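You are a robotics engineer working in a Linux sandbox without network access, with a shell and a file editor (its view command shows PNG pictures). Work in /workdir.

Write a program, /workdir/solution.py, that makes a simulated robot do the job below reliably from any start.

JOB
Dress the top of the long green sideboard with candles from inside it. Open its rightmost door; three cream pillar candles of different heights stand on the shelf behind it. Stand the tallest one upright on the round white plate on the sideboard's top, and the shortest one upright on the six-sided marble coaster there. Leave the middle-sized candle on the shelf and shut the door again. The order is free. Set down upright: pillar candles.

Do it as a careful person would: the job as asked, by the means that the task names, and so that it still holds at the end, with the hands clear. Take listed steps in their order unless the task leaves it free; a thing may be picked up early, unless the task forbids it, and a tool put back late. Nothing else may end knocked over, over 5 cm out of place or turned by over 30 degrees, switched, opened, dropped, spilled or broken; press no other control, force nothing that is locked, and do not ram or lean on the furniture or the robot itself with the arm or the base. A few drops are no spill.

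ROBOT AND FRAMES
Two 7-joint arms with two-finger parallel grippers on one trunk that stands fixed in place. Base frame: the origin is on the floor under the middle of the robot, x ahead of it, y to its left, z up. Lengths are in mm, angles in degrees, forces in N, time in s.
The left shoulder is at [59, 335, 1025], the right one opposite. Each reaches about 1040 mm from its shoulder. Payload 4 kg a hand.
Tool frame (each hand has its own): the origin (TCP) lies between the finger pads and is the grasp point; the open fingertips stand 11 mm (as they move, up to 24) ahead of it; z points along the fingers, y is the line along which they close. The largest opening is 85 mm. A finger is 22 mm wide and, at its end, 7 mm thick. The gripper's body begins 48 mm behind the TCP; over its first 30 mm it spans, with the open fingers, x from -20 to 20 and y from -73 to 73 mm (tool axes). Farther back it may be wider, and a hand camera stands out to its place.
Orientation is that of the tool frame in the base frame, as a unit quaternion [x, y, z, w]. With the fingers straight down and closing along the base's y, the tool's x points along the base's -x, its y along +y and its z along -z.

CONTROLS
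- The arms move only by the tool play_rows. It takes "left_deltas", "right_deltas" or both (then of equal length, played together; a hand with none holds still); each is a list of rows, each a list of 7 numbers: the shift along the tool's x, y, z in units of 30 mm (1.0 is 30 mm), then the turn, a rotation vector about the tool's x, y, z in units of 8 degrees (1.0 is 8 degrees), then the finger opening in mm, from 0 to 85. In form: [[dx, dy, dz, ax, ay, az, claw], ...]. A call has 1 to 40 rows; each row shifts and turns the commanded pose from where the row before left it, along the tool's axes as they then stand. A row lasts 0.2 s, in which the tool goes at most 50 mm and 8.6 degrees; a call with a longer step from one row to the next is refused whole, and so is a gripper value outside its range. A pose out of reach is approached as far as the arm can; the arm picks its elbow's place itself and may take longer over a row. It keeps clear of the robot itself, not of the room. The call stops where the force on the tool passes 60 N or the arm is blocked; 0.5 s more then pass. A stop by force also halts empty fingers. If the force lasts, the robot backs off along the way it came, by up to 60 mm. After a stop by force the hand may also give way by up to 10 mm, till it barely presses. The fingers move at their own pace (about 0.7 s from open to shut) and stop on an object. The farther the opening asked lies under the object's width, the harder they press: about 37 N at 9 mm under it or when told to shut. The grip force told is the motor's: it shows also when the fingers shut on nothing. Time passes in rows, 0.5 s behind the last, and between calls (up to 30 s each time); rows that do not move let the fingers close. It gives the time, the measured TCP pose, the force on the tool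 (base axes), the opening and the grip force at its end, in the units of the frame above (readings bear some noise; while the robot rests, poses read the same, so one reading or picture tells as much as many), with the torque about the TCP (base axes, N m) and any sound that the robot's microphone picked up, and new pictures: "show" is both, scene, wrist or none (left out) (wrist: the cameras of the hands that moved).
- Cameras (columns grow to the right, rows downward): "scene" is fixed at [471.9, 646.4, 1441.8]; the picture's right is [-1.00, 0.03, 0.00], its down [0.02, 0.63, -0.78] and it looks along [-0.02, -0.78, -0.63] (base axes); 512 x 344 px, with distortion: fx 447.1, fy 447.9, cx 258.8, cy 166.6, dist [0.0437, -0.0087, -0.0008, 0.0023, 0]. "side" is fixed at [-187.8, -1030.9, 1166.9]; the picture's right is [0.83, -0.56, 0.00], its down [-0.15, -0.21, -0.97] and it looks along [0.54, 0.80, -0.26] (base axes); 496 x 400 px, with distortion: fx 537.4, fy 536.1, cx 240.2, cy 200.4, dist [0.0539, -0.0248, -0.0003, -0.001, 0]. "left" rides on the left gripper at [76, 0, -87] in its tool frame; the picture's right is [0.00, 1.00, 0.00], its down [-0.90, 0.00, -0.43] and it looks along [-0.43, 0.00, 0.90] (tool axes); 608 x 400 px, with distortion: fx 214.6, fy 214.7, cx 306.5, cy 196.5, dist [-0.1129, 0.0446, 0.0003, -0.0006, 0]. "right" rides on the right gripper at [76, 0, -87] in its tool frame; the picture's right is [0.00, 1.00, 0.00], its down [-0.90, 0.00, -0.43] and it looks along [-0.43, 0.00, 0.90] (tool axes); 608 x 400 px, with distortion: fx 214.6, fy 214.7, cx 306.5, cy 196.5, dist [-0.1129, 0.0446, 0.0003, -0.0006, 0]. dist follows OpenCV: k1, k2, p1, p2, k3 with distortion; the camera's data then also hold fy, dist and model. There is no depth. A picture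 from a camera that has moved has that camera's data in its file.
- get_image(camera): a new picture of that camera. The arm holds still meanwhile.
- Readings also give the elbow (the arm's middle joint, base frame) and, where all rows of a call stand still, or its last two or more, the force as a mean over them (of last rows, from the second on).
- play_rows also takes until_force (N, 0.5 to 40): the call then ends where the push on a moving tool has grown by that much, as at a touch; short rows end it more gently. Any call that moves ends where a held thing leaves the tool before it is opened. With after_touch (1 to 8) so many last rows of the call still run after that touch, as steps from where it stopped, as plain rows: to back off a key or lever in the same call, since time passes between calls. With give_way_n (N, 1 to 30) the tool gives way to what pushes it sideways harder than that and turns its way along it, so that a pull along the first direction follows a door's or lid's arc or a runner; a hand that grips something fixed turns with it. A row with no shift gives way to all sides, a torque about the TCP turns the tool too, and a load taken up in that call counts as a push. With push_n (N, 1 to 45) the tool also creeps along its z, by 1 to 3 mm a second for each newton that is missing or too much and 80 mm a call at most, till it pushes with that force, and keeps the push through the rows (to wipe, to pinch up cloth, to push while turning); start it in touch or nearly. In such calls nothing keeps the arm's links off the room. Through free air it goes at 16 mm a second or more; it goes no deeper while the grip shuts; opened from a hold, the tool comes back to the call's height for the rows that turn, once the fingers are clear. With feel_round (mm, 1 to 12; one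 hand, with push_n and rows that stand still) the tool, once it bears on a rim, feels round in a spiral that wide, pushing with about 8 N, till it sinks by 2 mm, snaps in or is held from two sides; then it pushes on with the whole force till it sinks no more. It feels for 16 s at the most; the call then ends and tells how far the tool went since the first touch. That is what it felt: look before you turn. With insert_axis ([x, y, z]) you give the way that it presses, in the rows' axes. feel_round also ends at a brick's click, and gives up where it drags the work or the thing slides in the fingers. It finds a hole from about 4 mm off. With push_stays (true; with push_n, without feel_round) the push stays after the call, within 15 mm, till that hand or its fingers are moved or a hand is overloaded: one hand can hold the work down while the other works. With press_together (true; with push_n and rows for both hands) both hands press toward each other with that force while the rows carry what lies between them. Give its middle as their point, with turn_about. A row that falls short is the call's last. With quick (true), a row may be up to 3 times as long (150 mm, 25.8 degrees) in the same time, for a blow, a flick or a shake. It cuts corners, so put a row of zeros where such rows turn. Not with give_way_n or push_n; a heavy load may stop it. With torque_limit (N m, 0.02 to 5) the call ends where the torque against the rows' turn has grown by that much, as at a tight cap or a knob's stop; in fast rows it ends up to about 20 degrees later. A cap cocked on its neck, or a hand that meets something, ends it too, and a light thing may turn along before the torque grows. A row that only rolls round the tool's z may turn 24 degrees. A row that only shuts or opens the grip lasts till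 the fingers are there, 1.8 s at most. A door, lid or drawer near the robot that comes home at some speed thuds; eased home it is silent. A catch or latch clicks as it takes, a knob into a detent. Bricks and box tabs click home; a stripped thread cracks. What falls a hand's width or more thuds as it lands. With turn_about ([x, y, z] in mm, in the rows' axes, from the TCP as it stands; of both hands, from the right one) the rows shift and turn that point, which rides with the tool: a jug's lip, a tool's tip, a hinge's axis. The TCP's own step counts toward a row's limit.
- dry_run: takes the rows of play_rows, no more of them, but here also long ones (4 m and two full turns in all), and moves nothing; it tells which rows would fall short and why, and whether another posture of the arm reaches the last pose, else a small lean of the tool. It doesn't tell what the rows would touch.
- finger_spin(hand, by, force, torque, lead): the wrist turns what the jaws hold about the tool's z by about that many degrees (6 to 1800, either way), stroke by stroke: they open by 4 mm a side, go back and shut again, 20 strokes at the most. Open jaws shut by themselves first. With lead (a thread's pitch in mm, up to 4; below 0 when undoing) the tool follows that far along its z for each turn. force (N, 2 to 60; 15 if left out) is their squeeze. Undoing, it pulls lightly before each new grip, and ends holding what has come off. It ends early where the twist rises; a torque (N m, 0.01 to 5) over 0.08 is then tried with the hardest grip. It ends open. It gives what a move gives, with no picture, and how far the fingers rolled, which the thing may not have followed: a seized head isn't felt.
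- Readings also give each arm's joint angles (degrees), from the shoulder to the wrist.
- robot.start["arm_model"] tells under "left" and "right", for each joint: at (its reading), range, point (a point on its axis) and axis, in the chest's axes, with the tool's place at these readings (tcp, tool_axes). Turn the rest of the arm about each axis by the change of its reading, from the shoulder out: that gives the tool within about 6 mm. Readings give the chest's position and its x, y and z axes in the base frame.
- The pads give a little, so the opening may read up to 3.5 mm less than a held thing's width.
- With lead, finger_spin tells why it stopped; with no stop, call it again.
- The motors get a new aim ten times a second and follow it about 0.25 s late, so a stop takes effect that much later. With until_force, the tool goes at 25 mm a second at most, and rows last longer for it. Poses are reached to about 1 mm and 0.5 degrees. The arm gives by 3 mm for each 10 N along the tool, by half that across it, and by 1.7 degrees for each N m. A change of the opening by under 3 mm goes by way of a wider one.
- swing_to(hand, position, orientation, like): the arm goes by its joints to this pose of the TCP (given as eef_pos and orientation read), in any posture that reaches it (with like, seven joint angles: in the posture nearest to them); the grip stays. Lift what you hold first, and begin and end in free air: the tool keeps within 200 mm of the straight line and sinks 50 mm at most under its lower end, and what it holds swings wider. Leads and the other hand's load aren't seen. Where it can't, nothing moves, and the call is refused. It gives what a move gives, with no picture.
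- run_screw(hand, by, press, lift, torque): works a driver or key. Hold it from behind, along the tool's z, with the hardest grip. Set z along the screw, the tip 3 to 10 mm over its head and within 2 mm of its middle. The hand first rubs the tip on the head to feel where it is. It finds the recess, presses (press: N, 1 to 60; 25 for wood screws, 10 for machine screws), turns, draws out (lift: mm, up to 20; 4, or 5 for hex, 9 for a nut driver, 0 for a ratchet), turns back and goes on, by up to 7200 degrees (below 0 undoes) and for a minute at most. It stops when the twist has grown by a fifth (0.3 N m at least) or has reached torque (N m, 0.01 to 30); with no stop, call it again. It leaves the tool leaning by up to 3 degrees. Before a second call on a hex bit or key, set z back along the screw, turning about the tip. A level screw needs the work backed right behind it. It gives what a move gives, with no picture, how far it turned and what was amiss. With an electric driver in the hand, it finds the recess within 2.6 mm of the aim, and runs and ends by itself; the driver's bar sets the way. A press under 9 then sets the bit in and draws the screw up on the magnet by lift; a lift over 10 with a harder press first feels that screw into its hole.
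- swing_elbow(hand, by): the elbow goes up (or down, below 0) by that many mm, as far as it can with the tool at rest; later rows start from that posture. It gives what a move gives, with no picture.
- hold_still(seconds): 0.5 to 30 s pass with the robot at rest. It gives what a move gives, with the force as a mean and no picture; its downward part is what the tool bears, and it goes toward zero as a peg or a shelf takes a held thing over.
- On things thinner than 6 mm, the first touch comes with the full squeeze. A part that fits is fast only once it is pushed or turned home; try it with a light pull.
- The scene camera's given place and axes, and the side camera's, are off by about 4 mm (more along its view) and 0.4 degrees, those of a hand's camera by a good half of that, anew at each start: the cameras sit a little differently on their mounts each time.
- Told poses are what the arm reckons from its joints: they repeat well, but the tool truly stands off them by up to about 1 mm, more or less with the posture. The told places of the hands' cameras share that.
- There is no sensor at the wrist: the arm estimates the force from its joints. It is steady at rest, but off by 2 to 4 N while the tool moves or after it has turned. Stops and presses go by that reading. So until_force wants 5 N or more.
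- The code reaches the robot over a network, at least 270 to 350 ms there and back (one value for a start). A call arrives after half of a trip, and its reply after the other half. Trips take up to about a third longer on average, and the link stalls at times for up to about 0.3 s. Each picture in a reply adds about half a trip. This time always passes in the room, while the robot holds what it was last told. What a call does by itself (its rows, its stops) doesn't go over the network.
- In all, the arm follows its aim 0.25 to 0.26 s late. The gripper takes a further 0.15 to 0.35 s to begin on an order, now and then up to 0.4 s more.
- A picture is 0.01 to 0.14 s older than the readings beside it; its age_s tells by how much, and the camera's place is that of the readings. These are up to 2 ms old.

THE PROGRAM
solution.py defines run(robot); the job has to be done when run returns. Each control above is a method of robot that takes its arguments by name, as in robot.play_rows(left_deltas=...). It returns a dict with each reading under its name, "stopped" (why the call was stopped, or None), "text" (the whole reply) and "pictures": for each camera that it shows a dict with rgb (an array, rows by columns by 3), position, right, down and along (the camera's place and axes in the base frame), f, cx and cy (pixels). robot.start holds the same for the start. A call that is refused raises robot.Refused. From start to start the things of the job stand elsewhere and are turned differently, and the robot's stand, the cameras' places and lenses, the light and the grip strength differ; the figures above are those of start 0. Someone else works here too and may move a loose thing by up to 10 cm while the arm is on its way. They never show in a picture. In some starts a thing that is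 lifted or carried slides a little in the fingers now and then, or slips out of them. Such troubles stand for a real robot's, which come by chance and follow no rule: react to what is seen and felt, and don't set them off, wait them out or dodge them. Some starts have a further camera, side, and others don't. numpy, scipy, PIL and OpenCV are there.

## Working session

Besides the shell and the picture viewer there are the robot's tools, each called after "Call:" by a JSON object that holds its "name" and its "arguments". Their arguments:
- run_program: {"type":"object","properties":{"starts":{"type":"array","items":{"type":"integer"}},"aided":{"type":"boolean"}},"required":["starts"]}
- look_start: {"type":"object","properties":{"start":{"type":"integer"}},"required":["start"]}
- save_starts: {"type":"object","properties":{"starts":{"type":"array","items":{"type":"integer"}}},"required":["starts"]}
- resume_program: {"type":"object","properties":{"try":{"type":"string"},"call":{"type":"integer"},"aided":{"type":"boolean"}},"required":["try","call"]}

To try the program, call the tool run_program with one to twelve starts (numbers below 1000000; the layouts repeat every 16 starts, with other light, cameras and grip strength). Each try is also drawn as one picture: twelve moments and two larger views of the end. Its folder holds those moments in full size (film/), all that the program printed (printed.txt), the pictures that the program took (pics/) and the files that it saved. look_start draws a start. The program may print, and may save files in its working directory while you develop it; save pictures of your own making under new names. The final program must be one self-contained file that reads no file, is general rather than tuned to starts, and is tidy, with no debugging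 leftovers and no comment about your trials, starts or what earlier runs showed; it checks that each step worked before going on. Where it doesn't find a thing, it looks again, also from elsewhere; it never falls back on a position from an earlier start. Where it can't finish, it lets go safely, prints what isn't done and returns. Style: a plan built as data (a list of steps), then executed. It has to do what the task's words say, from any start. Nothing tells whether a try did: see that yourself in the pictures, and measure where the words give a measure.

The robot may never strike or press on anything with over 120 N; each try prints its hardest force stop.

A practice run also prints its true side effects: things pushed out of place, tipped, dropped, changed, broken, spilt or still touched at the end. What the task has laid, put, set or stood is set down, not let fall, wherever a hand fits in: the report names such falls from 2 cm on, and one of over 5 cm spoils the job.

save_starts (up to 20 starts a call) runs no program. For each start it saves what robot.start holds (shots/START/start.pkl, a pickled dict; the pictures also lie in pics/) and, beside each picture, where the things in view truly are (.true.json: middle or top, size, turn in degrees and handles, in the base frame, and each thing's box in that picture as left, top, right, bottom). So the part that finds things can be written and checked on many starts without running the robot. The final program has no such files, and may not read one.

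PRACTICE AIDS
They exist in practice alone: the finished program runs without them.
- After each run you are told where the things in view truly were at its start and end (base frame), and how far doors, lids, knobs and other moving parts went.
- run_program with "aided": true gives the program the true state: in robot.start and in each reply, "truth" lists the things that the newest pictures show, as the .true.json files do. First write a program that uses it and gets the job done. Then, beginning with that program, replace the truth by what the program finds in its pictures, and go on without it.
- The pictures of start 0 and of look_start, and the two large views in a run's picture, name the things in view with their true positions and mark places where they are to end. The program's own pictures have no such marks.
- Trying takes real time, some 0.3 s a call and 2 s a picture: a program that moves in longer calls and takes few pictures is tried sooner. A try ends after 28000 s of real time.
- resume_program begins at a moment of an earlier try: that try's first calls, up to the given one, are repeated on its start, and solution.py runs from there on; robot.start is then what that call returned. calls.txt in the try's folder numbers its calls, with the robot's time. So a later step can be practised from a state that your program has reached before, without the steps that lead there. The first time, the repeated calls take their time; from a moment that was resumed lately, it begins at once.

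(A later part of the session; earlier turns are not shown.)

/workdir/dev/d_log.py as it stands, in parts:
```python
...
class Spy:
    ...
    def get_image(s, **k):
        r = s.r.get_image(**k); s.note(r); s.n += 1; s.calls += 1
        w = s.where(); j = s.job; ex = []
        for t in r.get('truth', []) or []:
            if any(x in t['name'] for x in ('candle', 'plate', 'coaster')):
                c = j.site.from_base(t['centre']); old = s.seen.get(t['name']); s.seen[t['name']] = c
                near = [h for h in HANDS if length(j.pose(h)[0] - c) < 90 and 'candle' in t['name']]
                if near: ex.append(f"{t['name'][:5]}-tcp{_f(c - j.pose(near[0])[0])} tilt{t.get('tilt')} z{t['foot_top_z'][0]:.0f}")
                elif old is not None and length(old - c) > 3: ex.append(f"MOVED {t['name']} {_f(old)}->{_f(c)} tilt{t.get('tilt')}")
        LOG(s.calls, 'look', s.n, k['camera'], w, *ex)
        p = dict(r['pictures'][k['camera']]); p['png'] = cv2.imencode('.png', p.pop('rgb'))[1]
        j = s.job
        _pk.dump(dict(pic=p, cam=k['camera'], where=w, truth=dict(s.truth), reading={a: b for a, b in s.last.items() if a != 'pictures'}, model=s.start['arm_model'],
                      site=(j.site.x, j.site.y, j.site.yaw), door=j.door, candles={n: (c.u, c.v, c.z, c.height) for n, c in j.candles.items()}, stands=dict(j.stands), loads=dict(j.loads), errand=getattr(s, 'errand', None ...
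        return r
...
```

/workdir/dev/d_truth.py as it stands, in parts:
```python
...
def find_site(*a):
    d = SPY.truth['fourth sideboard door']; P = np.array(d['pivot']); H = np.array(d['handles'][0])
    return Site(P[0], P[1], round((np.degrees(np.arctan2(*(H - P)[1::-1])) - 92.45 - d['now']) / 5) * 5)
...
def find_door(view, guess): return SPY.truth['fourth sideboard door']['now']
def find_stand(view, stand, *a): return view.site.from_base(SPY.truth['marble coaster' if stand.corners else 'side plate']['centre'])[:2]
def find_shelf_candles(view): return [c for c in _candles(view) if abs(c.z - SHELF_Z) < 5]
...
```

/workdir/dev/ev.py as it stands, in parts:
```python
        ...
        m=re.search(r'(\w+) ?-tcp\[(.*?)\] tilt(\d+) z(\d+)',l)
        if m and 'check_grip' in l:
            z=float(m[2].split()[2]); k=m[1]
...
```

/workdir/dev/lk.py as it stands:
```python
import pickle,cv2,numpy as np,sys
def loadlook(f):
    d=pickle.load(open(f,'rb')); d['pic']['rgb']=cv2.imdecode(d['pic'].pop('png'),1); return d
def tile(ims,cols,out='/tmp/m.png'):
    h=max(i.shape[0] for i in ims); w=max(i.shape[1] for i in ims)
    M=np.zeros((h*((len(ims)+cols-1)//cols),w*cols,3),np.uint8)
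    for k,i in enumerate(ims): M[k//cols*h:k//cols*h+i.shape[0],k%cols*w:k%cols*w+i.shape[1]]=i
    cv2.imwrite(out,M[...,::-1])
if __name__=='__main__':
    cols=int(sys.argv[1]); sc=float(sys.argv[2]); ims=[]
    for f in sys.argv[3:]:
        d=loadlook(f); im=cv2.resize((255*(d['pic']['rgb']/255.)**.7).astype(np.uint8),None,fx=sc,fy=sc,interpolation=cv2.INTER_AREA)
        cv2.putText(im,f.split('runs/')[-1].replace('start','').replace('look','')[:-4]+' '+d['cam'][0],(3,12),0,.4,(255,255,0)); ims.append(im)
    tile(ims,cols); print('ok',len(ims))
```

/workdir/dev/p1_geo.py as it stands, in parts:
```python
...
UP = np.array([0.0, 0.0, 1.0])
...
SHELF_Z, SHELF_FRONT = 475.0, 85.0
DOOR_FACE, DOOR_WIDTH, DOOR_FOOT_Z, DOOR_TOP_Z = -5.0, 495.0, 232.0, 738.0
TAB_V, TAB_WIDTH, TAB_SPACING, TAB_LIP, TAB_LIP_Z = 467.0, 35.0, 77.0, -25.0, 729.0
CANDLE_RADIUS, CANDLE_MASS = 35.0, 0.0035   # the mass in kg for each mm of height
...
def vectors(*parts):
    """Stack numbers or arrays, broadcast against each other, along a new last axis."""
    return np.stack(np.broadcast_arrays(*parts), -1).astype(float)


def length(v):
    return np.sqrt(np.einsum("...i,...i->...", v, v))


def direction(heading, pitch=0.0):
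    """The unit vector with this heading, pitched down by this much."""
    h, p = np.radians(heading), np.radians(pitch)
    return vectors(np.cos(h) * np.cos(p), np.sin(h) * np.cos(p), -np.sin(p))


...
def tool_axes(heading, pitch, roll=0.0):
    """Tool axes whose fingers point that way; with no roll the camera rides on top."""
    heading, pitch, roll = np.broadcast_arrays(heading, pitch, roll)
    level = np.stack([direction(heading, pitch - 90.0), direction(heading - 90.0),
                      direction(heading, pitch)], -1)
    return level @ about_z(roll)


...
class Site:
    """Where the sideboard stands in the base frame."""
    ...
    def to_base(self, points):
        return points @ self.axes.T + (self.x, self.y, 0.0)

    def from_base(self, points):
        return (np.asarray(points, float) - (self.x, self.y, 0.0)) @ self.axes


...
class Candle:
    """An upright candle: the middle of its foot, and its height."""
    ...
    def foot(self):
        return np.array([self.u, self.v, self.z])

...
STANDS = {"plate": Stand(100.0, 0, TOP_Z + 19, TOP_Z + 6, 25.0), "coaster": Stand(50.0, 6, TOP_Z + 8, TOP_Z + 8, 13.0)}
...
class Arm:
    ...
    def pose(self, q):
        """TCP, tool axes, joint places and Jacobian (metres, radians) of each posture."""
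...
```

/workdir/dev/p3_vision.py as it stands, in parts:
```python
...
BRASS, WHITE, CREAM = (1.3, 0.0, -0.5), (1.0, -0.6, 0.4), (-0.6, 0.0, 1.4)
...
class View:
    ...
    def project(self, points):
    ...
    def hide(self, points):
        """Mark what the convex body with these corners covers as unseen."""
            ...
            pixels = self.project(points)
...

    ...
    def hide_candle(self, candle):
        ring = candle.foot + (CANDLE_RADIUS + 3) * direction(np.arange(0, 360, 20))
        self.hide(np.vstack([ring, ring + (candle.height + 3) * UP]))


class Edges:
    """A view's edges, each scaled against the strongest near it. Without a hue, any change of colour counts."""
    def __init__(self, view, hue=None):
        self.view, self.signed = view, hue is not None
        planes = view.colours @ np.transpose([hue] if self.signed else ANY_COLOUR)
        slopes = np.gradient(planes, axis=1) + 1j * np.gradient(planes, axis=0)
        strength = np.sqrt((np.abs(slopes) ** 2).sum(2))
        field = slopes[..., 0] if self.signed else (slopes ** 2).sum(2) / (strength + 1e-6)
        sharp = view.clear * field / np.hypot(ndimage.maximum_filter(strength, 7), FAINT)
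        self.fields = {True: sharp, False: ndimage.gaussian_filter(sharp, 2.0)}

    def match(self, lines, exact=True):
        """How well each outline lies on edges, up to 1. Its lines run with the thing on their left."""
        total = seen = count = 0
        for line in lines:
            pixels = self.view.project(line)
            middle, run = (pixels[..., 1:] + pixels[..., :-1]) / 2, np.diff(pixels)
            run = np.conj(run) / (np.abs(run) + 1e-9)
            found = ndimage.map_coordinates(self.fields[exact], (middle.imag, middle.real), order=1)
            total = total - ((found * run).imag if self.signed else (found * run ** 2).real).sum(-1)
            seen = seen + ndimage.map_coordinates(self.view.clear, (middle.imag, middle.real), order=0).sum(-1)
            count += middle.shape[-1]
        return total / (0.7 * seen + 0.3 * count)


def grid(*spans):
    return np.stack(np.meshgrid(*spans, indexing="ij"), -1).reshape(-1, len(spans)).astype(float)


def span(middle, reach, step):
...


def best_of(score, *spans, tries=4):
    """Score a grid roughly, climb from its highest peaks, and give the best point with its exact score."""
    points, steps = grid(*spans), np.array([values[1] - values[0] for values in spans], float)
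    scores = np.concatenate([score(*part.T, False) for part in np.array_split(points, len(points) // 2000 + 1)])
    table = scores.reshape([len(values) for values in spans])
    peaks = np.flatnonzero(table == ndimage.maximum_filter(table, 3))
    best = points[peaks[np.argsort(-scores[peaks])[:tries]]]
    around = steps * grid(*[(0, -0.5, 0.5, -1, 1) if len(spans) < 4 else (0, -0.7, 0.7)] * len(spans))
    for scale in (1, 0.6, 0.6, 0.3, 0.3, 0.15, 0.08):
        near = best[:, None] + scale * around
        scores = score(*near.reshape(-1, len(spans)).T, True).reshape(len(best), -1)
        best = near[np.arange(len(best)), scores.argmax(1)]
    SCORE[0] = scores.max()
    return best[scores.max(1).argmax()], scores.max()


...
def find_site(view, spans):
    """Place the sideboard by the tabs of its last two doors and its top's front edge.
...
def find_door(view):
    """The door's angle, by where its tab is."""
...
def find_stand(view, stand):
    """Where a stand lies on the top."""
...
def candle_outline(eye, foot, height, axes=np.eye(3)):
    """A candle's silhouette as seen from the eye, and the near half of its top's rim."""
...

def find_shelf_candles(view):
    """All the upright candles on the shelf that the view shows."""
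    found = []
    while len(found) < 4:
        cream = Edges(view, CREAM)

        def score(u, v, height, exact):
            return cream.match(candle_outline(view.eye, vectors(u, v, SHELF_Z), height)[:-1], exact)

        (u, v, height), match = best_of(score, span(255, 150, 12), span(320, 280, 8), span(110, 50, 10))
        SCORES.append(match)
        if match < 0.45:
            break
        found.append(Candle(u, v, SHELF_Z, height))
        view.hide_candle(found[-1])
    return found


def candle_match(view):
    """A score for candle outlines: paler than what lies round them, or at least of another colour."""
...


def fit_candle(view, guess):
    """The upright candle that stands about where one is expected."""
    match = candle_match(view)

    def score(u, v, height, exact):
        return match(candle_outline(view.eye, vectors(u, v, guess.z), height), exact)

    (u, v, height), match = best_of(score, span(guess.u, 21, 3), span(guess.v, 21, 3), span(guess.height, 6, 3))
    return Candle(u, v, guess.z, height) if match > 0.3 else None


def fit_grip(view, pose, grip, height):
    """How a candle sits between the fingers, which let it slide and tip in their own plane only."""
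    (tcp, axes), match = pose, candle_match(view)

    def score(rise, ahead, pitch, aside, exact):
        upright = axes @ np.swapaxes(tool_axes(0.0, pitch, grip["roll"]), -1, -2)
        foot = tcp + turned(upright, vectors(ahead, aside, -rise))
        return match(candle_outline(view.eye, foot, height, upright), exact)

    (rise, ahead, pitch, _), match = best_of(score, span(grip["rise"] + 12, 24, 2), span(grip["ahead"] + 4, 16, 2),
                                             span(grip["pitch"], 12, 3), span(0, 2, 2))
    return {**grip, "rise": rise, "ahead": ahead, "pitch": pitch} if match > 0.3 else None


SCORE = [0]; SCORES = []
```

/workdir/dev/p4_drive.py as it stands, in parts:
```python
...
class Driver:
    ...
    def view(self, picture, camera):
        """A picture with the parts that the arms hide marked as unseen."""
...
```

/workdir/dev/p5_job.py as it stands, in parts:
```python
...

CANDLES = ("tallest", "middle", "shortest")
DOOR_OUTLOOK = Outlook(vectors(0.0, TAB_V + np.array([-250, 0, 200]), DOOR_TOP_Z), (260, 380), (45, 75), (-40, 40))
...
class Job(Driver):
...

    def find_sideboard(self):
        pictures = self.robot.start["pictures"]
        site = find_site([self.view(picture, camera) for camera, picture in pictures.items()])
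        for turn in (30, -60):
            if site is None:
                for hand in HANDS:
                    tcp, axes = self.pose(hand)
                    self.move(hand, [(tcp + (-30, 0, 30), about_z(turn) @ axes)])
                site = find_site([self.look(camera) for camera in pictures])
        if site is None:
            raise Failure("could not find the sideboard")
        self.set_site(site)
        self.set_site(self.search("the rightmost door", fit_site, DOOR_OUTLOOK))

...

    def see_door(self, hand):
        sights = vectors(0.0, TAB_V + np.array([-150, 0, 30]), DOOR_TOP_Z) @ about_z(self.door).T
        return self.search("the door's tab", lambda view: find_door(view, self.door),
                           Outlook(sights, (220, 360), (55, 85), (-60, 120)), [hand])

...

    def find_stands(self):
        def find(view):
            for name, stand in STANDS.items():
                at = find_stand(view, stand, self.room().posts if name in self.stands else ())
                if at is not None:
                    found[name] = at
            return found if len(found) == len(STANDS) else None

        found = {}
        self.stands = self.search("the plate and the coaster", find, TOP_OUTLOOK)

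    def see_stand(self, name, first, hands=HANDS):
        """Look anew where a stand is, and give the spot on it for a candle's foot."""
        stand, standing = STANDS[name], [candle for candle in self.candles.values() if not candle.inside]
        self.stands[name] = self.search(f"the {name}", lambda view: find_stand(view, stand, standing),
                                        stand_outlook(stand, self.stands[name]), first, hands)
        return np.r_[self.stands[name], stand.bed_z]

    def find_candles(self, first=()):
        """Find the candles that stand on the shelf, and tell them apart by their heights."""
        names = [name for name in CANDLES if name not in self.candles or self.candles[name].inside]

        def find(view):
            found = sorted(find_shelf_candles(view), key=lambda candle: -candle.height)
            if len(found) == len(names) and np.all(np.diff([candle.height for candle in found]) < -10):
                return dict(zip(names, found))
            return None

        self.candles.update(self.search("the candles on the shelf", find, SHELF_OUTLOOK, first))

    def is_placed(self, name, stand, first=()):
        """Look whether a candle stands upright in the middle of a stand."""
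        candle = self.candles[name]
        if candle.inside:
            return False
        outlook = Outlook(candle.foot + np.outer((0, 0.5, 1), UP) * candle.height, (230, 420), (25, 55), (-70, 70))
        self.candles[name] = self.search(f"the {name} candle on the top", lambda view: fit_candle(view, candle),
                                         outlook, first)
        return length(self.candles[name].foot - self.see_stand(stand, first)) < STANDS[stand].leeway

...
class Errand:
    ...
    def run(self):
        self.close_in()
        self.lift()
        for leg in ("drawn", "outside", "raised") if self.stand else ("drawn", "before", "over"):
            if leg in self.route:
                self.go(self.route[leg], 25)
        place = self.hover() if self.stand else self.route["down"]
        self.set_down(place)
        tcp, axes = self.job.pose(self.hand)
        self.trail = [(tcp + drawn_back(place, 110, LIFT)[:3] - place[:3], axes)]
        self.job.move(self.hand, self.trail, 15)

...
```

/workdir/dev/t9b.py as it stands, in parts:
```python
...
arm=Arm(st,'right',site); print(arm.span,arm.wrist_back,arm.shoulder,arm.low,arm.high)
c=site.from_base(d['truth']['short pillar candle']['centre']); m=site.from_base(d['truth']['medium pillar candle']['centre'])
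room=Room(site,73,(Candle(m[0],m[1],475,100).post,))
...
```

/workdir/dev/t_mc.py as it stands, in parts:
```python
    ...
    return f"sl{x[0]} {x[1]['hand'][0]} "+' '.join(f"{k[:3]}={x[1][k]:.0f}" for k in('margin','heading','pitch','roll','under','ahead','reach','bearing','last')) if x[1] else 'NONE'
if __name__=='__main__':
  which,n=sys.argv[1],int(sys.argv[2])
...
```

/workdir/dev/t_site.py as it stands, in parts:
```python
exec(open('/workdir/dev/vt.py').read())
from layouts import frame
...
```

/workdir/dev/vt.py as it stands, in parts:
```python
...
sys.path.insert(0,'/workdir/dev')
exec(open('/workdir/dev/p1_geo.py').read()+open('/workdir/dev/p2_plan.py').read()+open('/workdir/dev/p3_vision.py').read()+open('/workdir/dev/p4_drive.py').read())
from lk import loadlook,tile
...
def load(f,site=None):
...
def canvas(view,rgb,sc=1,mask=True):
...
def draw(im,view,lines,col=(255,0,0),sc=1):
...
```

```bash
cd /workdir/dev && cat > t_vis.py <<'E'
exec(open('/workdir/dev/vt.py').read())
import re,collections
from multiprocessing import Pool
NAMES={'tallest':'tall pillar candle','middle':'medium pillar candle','shortest':'short pillar candle'}
def truth_candle(k,site,name):
    t=k['truth'][NAMES[name]]; c=site.from_base(t['centre']); return Candle(c[0],c[1],t['foot_top_z'][0],t['size'][2]),t
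def true_site(k):
    d=k['truth']['fourth sideboard door']; P=np.array(d['pivot']); H=np.array(d['handles'][0])
    return Site(P[0],P[1],round((np.degrees(np.arctan2(*(H-P)[1::-1]))-92.45-d['now'])/5)*5)
def one(f,show=False):
    k=loadlook(f); w=k['where']; out=[]; rng=np.random.default_rng(0)
    kind=next((x for x in ('find_sideboard','see_door','find_stands','see_stand','find_candles','close_in','check_grip','is_placed') if x in w),None)
    if kind is None or (ONLY and kind not in ONLY): return out
    k,d,v=load(f,true_site(k)); site=d.site; t0=time.time(); lines=[]
    def add(kind,err,extra=''): out.append((kind,f[14:-4],SCORE[0],None if err is None else np.atleast_1d(err),extra,time.time()-t0))
    if kind=='find_sideboard':
        S=find_site(v,(span(0,40,6),span(505,40,6),span(0,4,4))); add('site',S and np.r_[site.from_base(S.to_base(np.array([0,TAB_V,0])))[:2]-(0,TAB_V),S.yaw-site.yaw])
    elif kind=='see_door':
        a=find_door(v); add('door',None if a is None else a-k['truth']['fourth sideboard door']['now'])
    elif kind in('find_stands','see_stand'):
        e=k['errand']
        for name in (STANDS if kind=='find_stands' else ['plate' if e['name']=='tallest' else 'coaster']):
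            for c in k['candles'].values():
                if c[2]>700: v.hide_candle(Candle(*c))
            at=find_stand(v,STANDS[name]); T=site.from_base(k['truth']['side plate' if name=='plate' else 'marble coaster']['centre'])[:2]
            add(name+('' if kind=='find_stands' else '-placed' if 'is_placed' in w else '-hover'),None if at is None else at-T)
            if at is not None: lines.append(vectors(*at,STANDS[name].rim_z)+STANDS[name].radius*direction(np.arange(0,361,10)))
    elif kind=='find_candles':
        SCORES.clear(); found=find_shelf_candles(v); left=list(found)
        for c in found: lines+=candle_outline(v.eye,c.foot[None],c.height)[:-1]
        for n in NAMES:
            if NAMES[n] not in k['truth']: continue
            T,_=truth_candle(k,site,n)
            if abs(T.z-SHELF_Z)>5: continue
            c=next((c for c in found if length(c.foot-T.foot)<40),None); SCORE[0]=SCORES[found.index(c)] if c else SCORES[-1]
            add('shelf' if 'fetch' not in w else 'reshelf',c and np.r_[(c.foot-T.foot)[:2],c.height-T.height],n)
            if c: left.remove(c)
        for c in left: SCORE[0]=SCORES[found.index(c)]; add('FALSE',np.r_[c.foot[:2],c.height])
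        SCORE[0]=SCORES[-1]; add('reject',[0])
    elif kind in('close_in','is_placed'):
        n=k['errand']['name']; T,_=truth_candle(k,site,n); G=Candle(*k['candles'][n]); G=replace(G,u=G.u+rng.normal(0,3),v=G.v+rng.normal(0,3),height=G.height+rng.normal(0,1.5))
        c=fit_candle(v,G)
        if c: lines+=candle_outline(v.eye,c.foot[None],c.height)
        if length(T.foot-G.foot)>25: add('moved',[0 if c is None else 99])
        else: add(kind+('-near' if length(v.eye-T.foot)<230 and kind=='close_in' else ''),c and np.r_[(c.foot-T.foot)[:2],c.height-T.height],n)
    elif kind=='check_grip':
        e=k['errand']; T,t=truth_candle(k,site,e['name']); pose=d.pose(e['hand']); d.loads={e['hand']:[]}; v=d.view(k['pic'],k['cam'])
        g=fit_grip(v,pose,e['grip'],e['height'])
        if g:
            up=pose[1]@tool_axes(0.,g['pitch'],g['roll']).T; foot=pose[0]+up@(g['ahead'],0,-g['rise']); lines+=candle_outline(v.eye,foot[None],e['height'],up[None])
            dc=(foot+up[:,2]*e['height']/2-site.from_base(t['centre']))@up; tilt=np.degrees(np.arcsin(length(up[:2,2])))
        add('grip-'+('in' if T.z<700 else 'out')+('180' if e['grip']['roll'] else ''),g and np.r_[dc[0],dc[2],tilt-t['tilt']],f"{e['name']} tilt {t['tilt']}")
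    if show:
        im=canvas(v,k['pic']['rgb'],1,False); draw(im,v,lines); cv2.putText(im,f[14:-4]+' %.2f'%SCORE[0],(3,12),0,.45,(255,255,0)); return im
    return out
ONLY=[]
if __name__=='__main__':
    if sys.argv[1]=='show':
        ims=[one(f'/workdir/runs/{f}.pkl',True) for f in sys.argv[2:]]; tile([cv2.resize(i,None,fx=.85,fy=.85,interpolation=cv2.INTER_AREA) for i in ims],3); print('ok'); sys.exit()
    ONLY=sys.argv[2:]
    fs=sorted(glob.glob(f'/workdir/runs/{sys.argv[1]}/look*.pkl'))
    with Pool(2) as P: res=sum(P.map(one,fs,4),[])
    by=collections.defaultdict(list)
    for r in res: by[r[0]].append(r)
    for kind,rs in sorted(by.items()):
        ok=[r for r in rs if r[3] is not None]; E=np.array([r[3] for r in ok]); S=np.array([r[2] for r in ok])
        print(f'== {kind}: {len(ok)}/{len(rs)}','' if not ok else f'score {S.min():.2f}/{np.median(S):.2f}/{S.max():.2f} mean {np.median(E,0)} sd {E.std(0)} t {np.mean([r[5] for r in rs]):.1f}')
        lim=1 if kind=='door' else 6
        bad=[r for r in rs if r[3] is None or np.abs(r[3]).max()>lim]
        for r in sorted(bad,key=lambda r:-99 if r[3] is None else -np.abs(r[3]).max())[:6]: print('   ',r[1],'%.2f'%r[2],r[3],r[4])
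        if len(bad)>6: print('    ...',len(bad))
E
export OMP_NUM_THREADS=1 OPENBLAS_NUM_THREADS=1; time python3 t_vis.py '00[89]*'
```

```text
== FALSE: 20/20 score 0.47/0.64/0.75 mean [226.3 292.4 101.8] sd [ 68.2 143.5  32.6] t 1.7
    009_start10/look28 0.50 [416.5 579.9  68.5] 
    008_start9/look13 0.64 [300.7 459.   69.6] 
    009_start10/look20 0.69 [267.4 456.3  73.5] 
    009_start6/look05 0.54 [164.8 433.4  75.7] 
    008_start15/look05 0.69 [222.7 427.   65. ] 
    009_start10/look28 0.47 [417.3 264.  160.8] 
    ... 20
== close_in: 132/132 score 0.59/0.71/0.79 mean [ 1.9  0.4 -0.1] sd [3.2 1.9 2.2] t 0.2
    008_start9/look06 0.67 [-7.8  0.5 -7.5] tallest
    008_start9/look07 0.72 [-6.2 -0.1 -7. ] tallest
    008_start9/look26 0.74 [ 6.9 -0.2  0.4] shortest
    008_start14/look06 0.68 [ 6.9 -0.2  2.7] tallest
    008_start9/look08 0.65 [-4.2 -0.2 -6.8] tallest
    008_start14/look19 0.67 [6.5 2.6 1.3] shortest
    ... 10
== close_in-near: 71/71 score 0.56/0.71/0.80 mean [ 0.9  0.4 -1. ] sd [2.4 1.8 2. ] t 0.3
    009_start10/look18 0.69 [-7.   0.1 -3.7] tallest
    009_start10/look26 0.74 [-6.9  0.3 -2.9] tallest
    009_start10/look17 0.75 [-6.6 -0.3 -2.9] tallest
    009_start10/look25 0.80 [-6.1 -0.1 -2.3] tallest
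== coaster: 16/16 score 0.76/0.85/0.90 mean [-1.3 -0.7] sd [1.6 2. ] t 0.5
== coaster-hover: 24/28 score 0.77/0.81/0.88 mean [-2.3  0. ] sd [2.2 3.4] t 0.4
    009_start12/look28 0.47 None 
    009_start19/look27 0.37 None 
    009_start19/look29 0.34 None 
    009_start20/look26 0.46 None 
    009_start1/look27 0.87 [ 0.5 -7.3] 
    009_start1/look29 0.86 [ 0.5 -7.3] 
== coaster-placed: 12/13 score 0.60/0.67/0.74 mean [-2.4  0.2] sd [1.5 1.6] t 0.4
    009_start20/look30 0.41 None 
== door: 58/58 score 0.59/0.79/0.92 mean [0.] sd [0.2] t 0.1
== grip-in: 30/30 score 0.37/0.68/0.80 mean [-1.  -1.4  3.5] sd [ 3.2 15.4  4.9] t 0.6
    009_start5/look25 0.75 [ -0.9 -38.8   7.2] shortest tilt 0
    009_start10/look34 0.61 [ -8.3 -37.8  12. ] tallest tilt 0
    009_start18/look25 0.76 [ -2.  -37.5   3.5] shortest tilt 0
    009_start23/look11 0.64 [ -5.7 -35.4  12.6] tallest tilt 0
    009_start0/look12 0.68 [ -1.5 -34.9  15. ] tallest tilt 0
    009_start11/look11 0.69 [ -1.9 -34.8  14.5] tallest tilt 0
    ... 14
== grip-in180: 3/3 score 0.47/0.50/0.59 mean [ -6.3 -25.3   0.1] sd [ 4.4 11.2  0.1] t 0.6
    009_start10/look19 0.50 [ -6.3 -29.1   0.1] tallest tilt 0
    008_start9/look12 0.59 [  2.8 -25.3   0.4] tallest tilt 0
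    009_start10/look27 0.47 [-6.8 -3.7  0.1] tallest tilt 0
== grip-out: 60/60 score 0.39/0.66/0.83 mean [ 2.7 -3.8  7.5] sd [5.6 8.8 5.2] t 0.6
    009_start6/look27 0.66 [ -3.1 -38.7   8.7] shortest tilt 0
    009_start1/look15 0.61 [-12.5 -37.    6.6] tallest tilt 0
    009_start20/look14 0.68 [  6.  -29.6  12.9] tallest tilt 0
    009_start0/look15 0.64 [ 8.1 -3.6 18.8] tallest tilt 0
    009_start12/look25 0.81 [ 13.4 -17.2  13.8] shortest tilt 1
    009_start20/look27 0.78 [  9.7 -16.1  13.7] shortest tilt 0
    ... 37
== is_placed: 29/29 score 0.38/0.52/0.63 mean [ 5.8 -2.1 -2.7] sd [5.3 5.  2.2] t 0.3
    009_start5/look17 0.50 [18.6 -6.  -5.4] tallest
    008_start9/look24 0.44 [ 16.1 -14.3  -6.4] tallest
    009_start8/look17 0.52 [ 11.3 -13.4  -3.8] tallest
    009_start12/look16 0.55 [12.8 -5.6 -4.4] tallest
    008_start15/look17 0.49 [12.7 -9.8 -3.4] tallest
    009_start6/look17 0.49 [ 10.5 -11.9  -4.7] tallest
    ... 15
== moved: 3/3 score 0.09/0.11/0.17 mean [0.] sd [0.] t 0.3
== plate: 16/16 score 0.55/0.73/0.87 mean [-0.9 -1.3] sd [2.2 2.6] t 0.1
== plate-hover: 31/32 score 0.63/0.80/0.90 mean [-0.7  0.2] sd [3.  2.7] t 0.1
    009_start6/look14 0.41 None 
    009_start12/look13 0.68 [7.3 1.2] 
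    009_start12/look15 0.68 [7.  0.9] 
    008_start15/look16 0.83 [-6.8 -2.5] 
    009_start6/look16 0.83 [-4.  -6.6] 
    008_start15/look14 0.88 [-6.5 -2.2] 
== plate-placed: 7/16 score 0.50/0.61/0.72 mean [0.8 0.5] sd [2.1 1.2] t 0.1
    008_start14/look18 0.38 None 
    008_start15/look18 0.42 None 
    008_start9/look25 0.38 None 
    009_start0/look18 0.47 None 
    009_start1/look18 0.43 None 
    009_start10/look40 0.35 None 
    ... 9
== reject: 22/22 score 0.33/0.51/0.74 mean [0.] sd [0.] t 1.6
== reshelf: 10/16 score 0.48/0.66/0.82 mean [  4.1   2.1 -13. ] sd [11.6  5.8 11.9] t 1.6
    008_start9/look13 0.50 None tallest
    008_start9/look13 0.50 None middle
    008_start9/look13 0.50 None shortest
    009_start10/look20 0.49 None middle
    009_start10/look20 0.49 None shortest
    009_start10/look28 0.47 None shortest
    ... 15
== shelf: 48/48 score 0.52/0.77/0.88 mean [ 0.6 -0.4 -7.5] sd [ 7.3  5.  20.1] t 1.6
    009_start12/look05 0.52 [  22.9   -7.4 -102. ] tallest
    009_start20/look05 0.71 [  0.4   0.9 -91.1] tallest
    009_start18/look05 0.69 [  2.5  -0.3 -45. ] middle
    009_start11/look05 0.63 [ 29.3  18.6 -33.1] middle
    009_start6/look05 0.69 [  1.6  -4.2 -25.4] middle
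    009_start5/look05 0.68 [ 25.2  14.1 -10. ] shortest
    ... 26
== site: 16/16 score 0.74/0.79/0.84 mean [ 0.5 -0.2 -0.1] sd [1.4 2.3 0.2] t 0.3
real	1m39.:00s
user	3m4.973s
sys	0m5.065s
```

```bash
cd /workdir/dev && rm -f /tmp/m.png; python3 t_vis.py show 009_start12/look05 009_start20/look05 009_start18/look05 009_start11/look05 009_start6/look05 008_start9/look13 009_start5/look25 009_start0/look12 009_start6/look27 009_start0/look15 009_start12/look25 009_start20/look14 009_start5/look17 008_start9/look24 009_start10/look40
```

```text
ok
```

View /tmp/m.png

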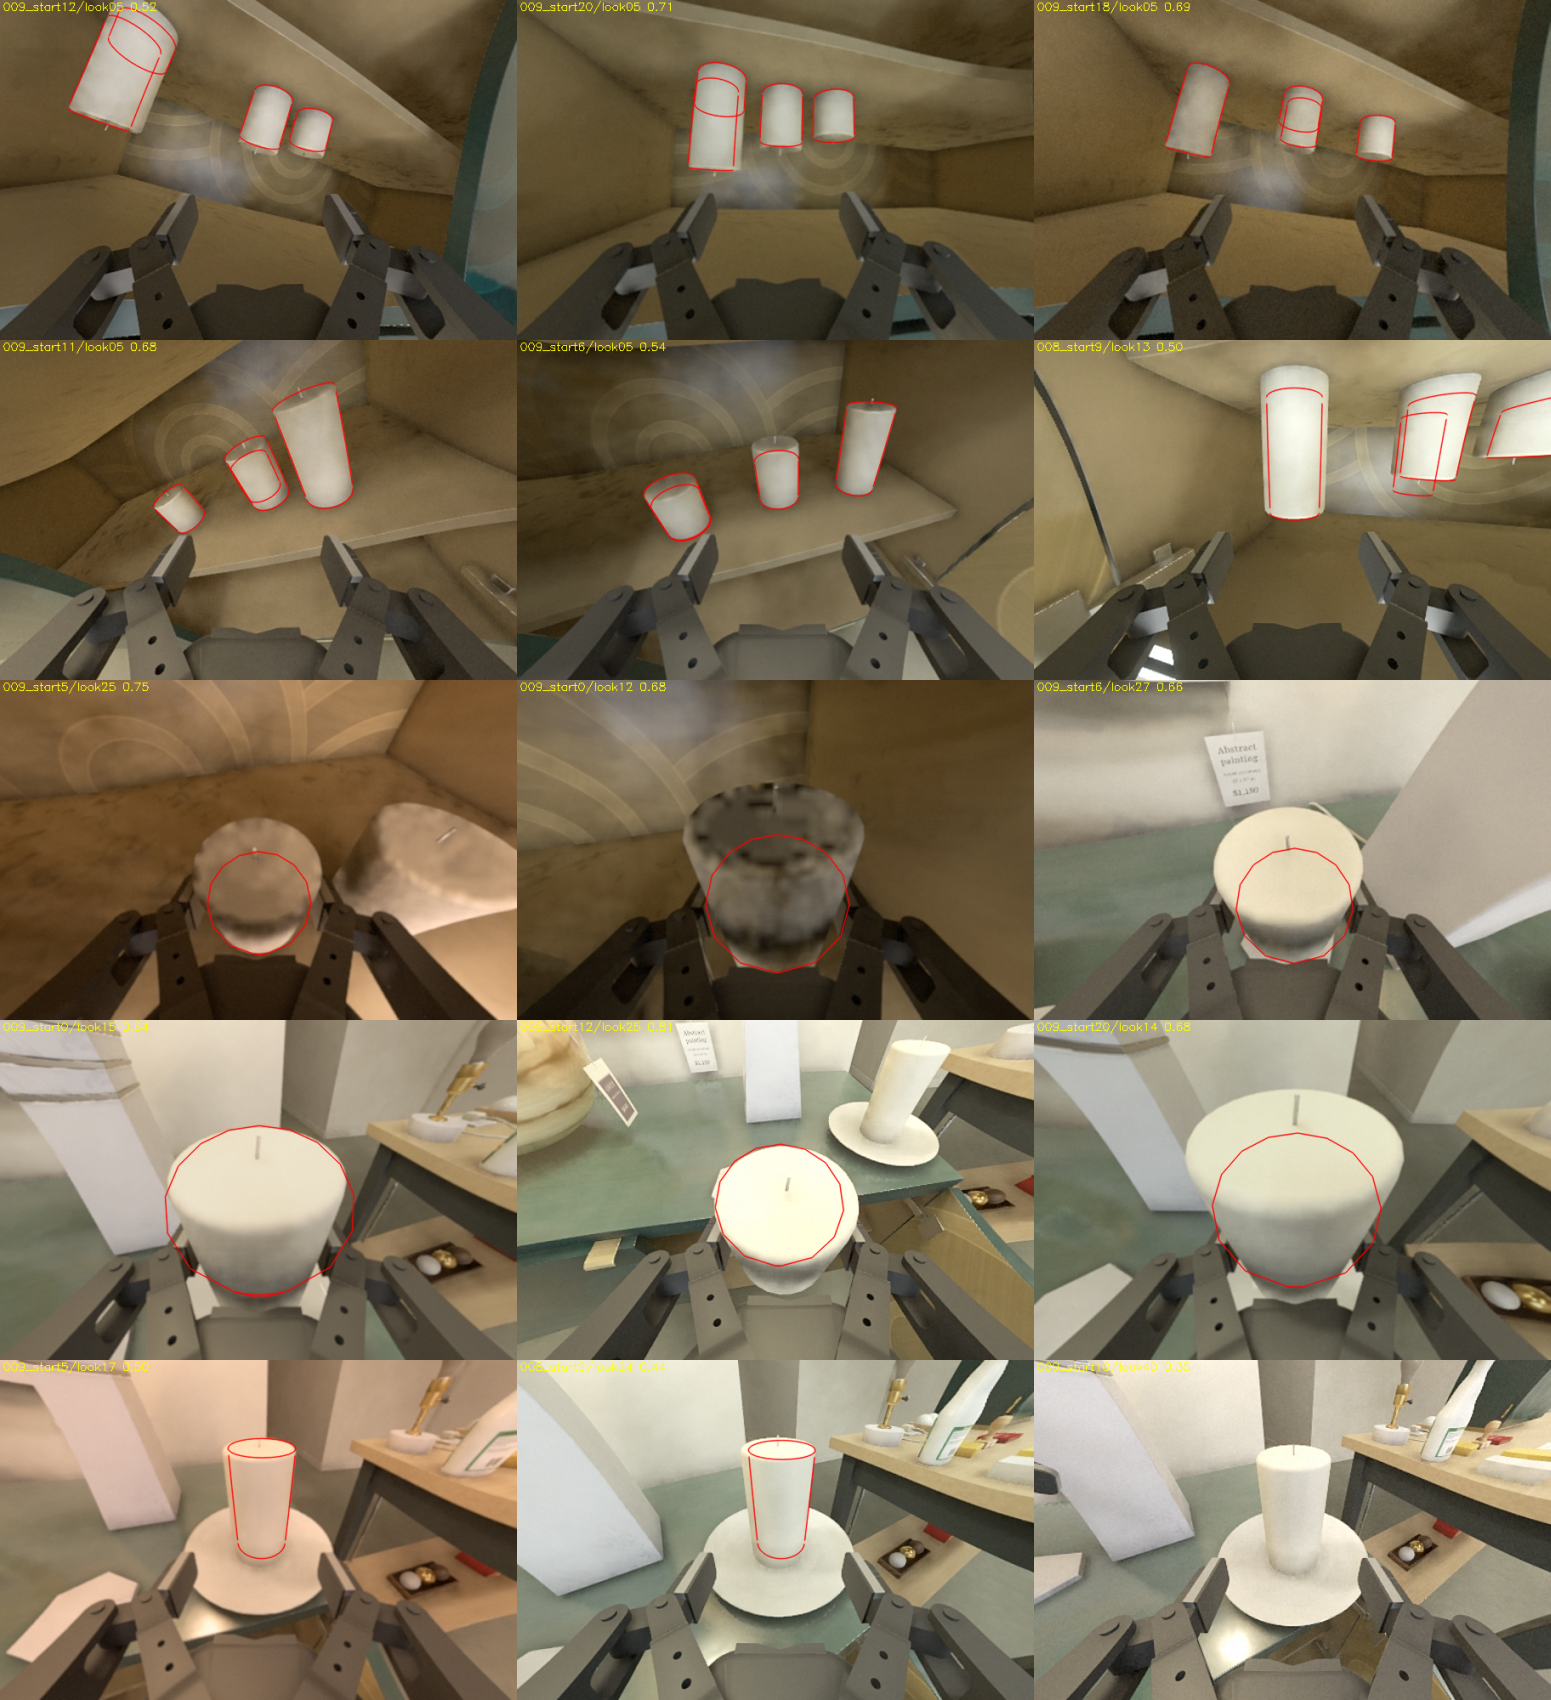

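```bash
cd /workdir/dev && python3 - <<'E'
p=open('p3_vision.py').read()
a=p.index('        total = seen = count = 0'); b=p.index('def grid(')
p=p[:a]+'''        total = weight = 0
        for line in lines:
            pixels = self.view.project(line)
            middle, run = (pixels[..., 1:] + pixels[..., :-1]) / 2, np.diff(pixels)
            size, way = np.minimum(np.abs(run), 30), np.conj(run) / (np.abs(run) + 1e-9)
            found = ndimage.map_coordinates(self.fields[exact], (middle.imag, middle.real), order=1)
            seen = ndimage.map_coordinates(self.view.clear, (middle.imag, middle.real), order=0)
            total = total - (size * ((found * way).imag if self.signed else (found * way ** 2).real)).sum(-1)
            weight = weight + (size * (0.3 + 0.7 * seen)).sum(-1)
        return total / (weight + 10)


'''+p[b:]
p=p.replace("False: ndimage.gaussian_filter(sharp, 2.0)","False: ndimage.gaussian_filter(sharp, 2.5)")
p=p.replace("        near = best[:, None] + scale * around\n","        near = np.clip(best[:, None] + scale * around, points[0] - steps, points[-1] + steps)\n")
a=p.index('def find_shelf_candles(view):'); b=p.index('def fit_candle(')
p=p[:a]+'''def candle_match(view, inside):
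    """A score for candle outlines: edges of any colour, and in the brown cupboard a paler inside too."""
    cream, edges = Edges(view, CREAM), Edges(view)
    if inside:
        return lambda lines, exact: (cream.match(lines[:-1], exact) + edges.match(lines, exact)) / 2
    return edges.match


def find_shelf_candles(view):
    """All the upright candles on the shelf that the view shows."""
    found = []
    while len(found) < 4:
        match = candle_match(view, True)
        (u, v, height), fit = best_of(
            lambda u, v, height, exact: match(candle_outline(view.eye, vectors(u, v, SHELF_Z), height), exact),
            span(255, 150, 12), span(320, 280, 7), span(110, 50, 10), tries=12)
        SCORES.append(fit)
        if fit < 0.45:
            break
        found.append(Candle(u, v, SHELF_Z, height))
        view.hide_candle(found[-1])
    return found


'''+p[b:]
p=p.replace("    match = candle_match(view)\n","    match = candle_match(view, guess.inside)\n").replace("pose, candle_match(view)","pose, candle_match(view, pose[0][2] < DOOR_TOP_Z)")
p=p.replace("ring = candle.foot + (CANDLE_RADIUS + 3) * direction(np.arange(0, 360, 20))\n        self.hide(np.vstack([ring, ring + (candle.height + 3) * UP]))","ring = candle.foot + (CANDLE_RADIUS + 4) * direction(np.arange(0, 360, 20))\n        self.hide(np.vstack([ring - 2 * UP, ring + (candle.height + 4) * UP]))")
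open('p3_vision.py','w').write(p)
E
cat > /tmp/a.py <<'E'
import sys; sys.path.insert(0,'/workdir/dev'); sys.argv=['x']
from t_vis import *
rows={'plate':[],'coaster':[]}
for f in sorted(glob.glob('/workdir/runs/00[89]*/look*.pkl')):
    k=loadlook(f)
    if 'stand' not in k['where']: continue
    k,d,v=load(f,true_site(k))
    for c in k['candles'].values():
        if c[2]>700: v.hide_candle(Candle(*c))
    T=d.site.from_base(k['truth']['side plate']['centre'])[:2]; e=Edges(v,WHITE)
    p,m=best_of(lambda u,w,z,r,ex:e.match([vectors(u,w,z)[:,None]+r[:,None,None]*direction(np.linspace(0,360,61))],ex),span(T[0],8,2),span(T[1],8,2),span(777,8,2),span(100,4,1))
    if m>.55: rows['plate'].append(np.r_[p[:2]-T,p[2:],m,length(v.eye-(*T,770))])
r=np.array(rows['plate']); print(len(r),np.median(r,0),r.std(0)); n=r[r[:,-1]<260]; print(len(n),np.median(n,0),n.std(0))
E
export OMP_NUM_THREADS=1 OPENBLAS_NUM_THREADS=1; python3 /tmp/a.py; time python3 t_vis.py '00[89]*' find_candles check_grip is_placed
```

```text
79 [ -0.4  -0.1 779.3 101.7   0.8 389.2] [ 3.7  3.8  4.6  1.8  0.1 97.6]
14 [  1.1   0.3 779.9 101.5   0.7 254.8] [2.8 1.7 3.  1.4 0.  5.9]
== FALSE: 6/6 score 0.59/0.64/0.72 mean [245.2 297.2  95.5] sd [ 61.5 173.6  26. ] t 4.7
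    008_start9/look13 0.59 [394.5 518.8  68.9] 
    009_start10/look20 0.65 [270.1 458.   73.5] 
    009_start10/look20 0.66 [262.4 300.6 104.2] 
    009_start5/look05 0.63 [227.5 293.7  86.8] 
    009_start5/look05 0.72 [227.9  86.3 130.8] 
    009_start12/look05 0.60 [209.   47.6 135.3] 
== grip-in: 30/30 score 0.39/0.51/0.76 mean [ 0.1 -0.9  0.4] sd [2.2 2.2 0.6] t 0.6
== grip-in180: 3/3 score 0.47/0.49/0.57 mean [  0.1 -23.6   0.3] sd [4.6 5.7 0.1] t 0.6
    009_start10/look19 0.49 [ -6.3 -29.2   0.1] tallest tilt 0
    008_start9/look12 0.57 [  4.9 -23.6   0.4] tallest tilt 0
    009_start10/look27 0.47 [  0.1 -15.3   0.3] tallest tilt 0
== grip-out: 60/60 score 0.45/0.65/0.80 mean [ 1.  -0.9  1. ] sd [2.3 2.5 2.1] t 0.4
    009_start12/look27 0.59 [ 7.5 -8.1  5.7] shortest tilt 1
    009_start1/look26 0.61 [ 4.7 -6.   7.5] shortest tilt 0
    009_start5/look28 0.72 [ 5.9 -5.4  7.2] shortest tilt 1
    009_start18/look26 0.59 [ 4.8 -6.6  6.9] shortest tilt 0
    009_start5/look26 0.75 [ 5.6 -4.8  6.6] shortest tilt 1
== is_placed: 29/29 score 0.59/0.68/0.74 mean [ 0.1  0.4 -0. ] sd [2.2 1.6 2. ] t 0.2
== reject: 22/22 score 0.20/0.29/0.63 mean [0.] sd [0.] t 4.4
== reshelf: 12/16 score 0.48/0.66/0.80 mean [-0.5  1.1 -2. ] sd [9.5 5.2 2.6] t 4.0
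    008_start9/look13 0.37 None shortest
    009_start10/look11 0.36 None shortest
    009_start10/look20 0.48 None middle
    009_start10/look28 0.41 None shortest
    008_start9/look13 0.66 [23.8 13.8 -2. ] middle
    009_start10/look28 0.66 [17.4 12.9  0.8] middle
    ... 9
== shelf: 47/48 score 0.46/0.73/0.82 mean [ 0.5 -0.3 -0.5] sd [3.9 2.8 8.8] t 4.6
    009_start5/look05 0.63 None middle
    009_start5/look05 0.64 [  0.5  -0.7 -57. ] tallest
    009_start12/look05 0.46 [21.7 -7.4 -2.2] tallest
    009_start18/look05 0.63 [  2.   -0.1 -15. ] middle
    009_start0/look05 0.67 [ -3.1   1.2 -14.2] middle
    009_start23/look05 0.71 [-4.8  0.1  7. ] tallest
    ... 8
real	1m16.661s
user	2m26.458s
sys	0m2.401s
```

```bash
cd /workdir/dev && rm -f /tmp/m.png; python3 t_vis.py show 009_start5/look05 009_start12/look05 009_start18/look05 009_start0/look05 009_start10/look20 008_start9/look13 009_start12/look27 009_start5/look28 009_start10/look19
```

```text
ok
```

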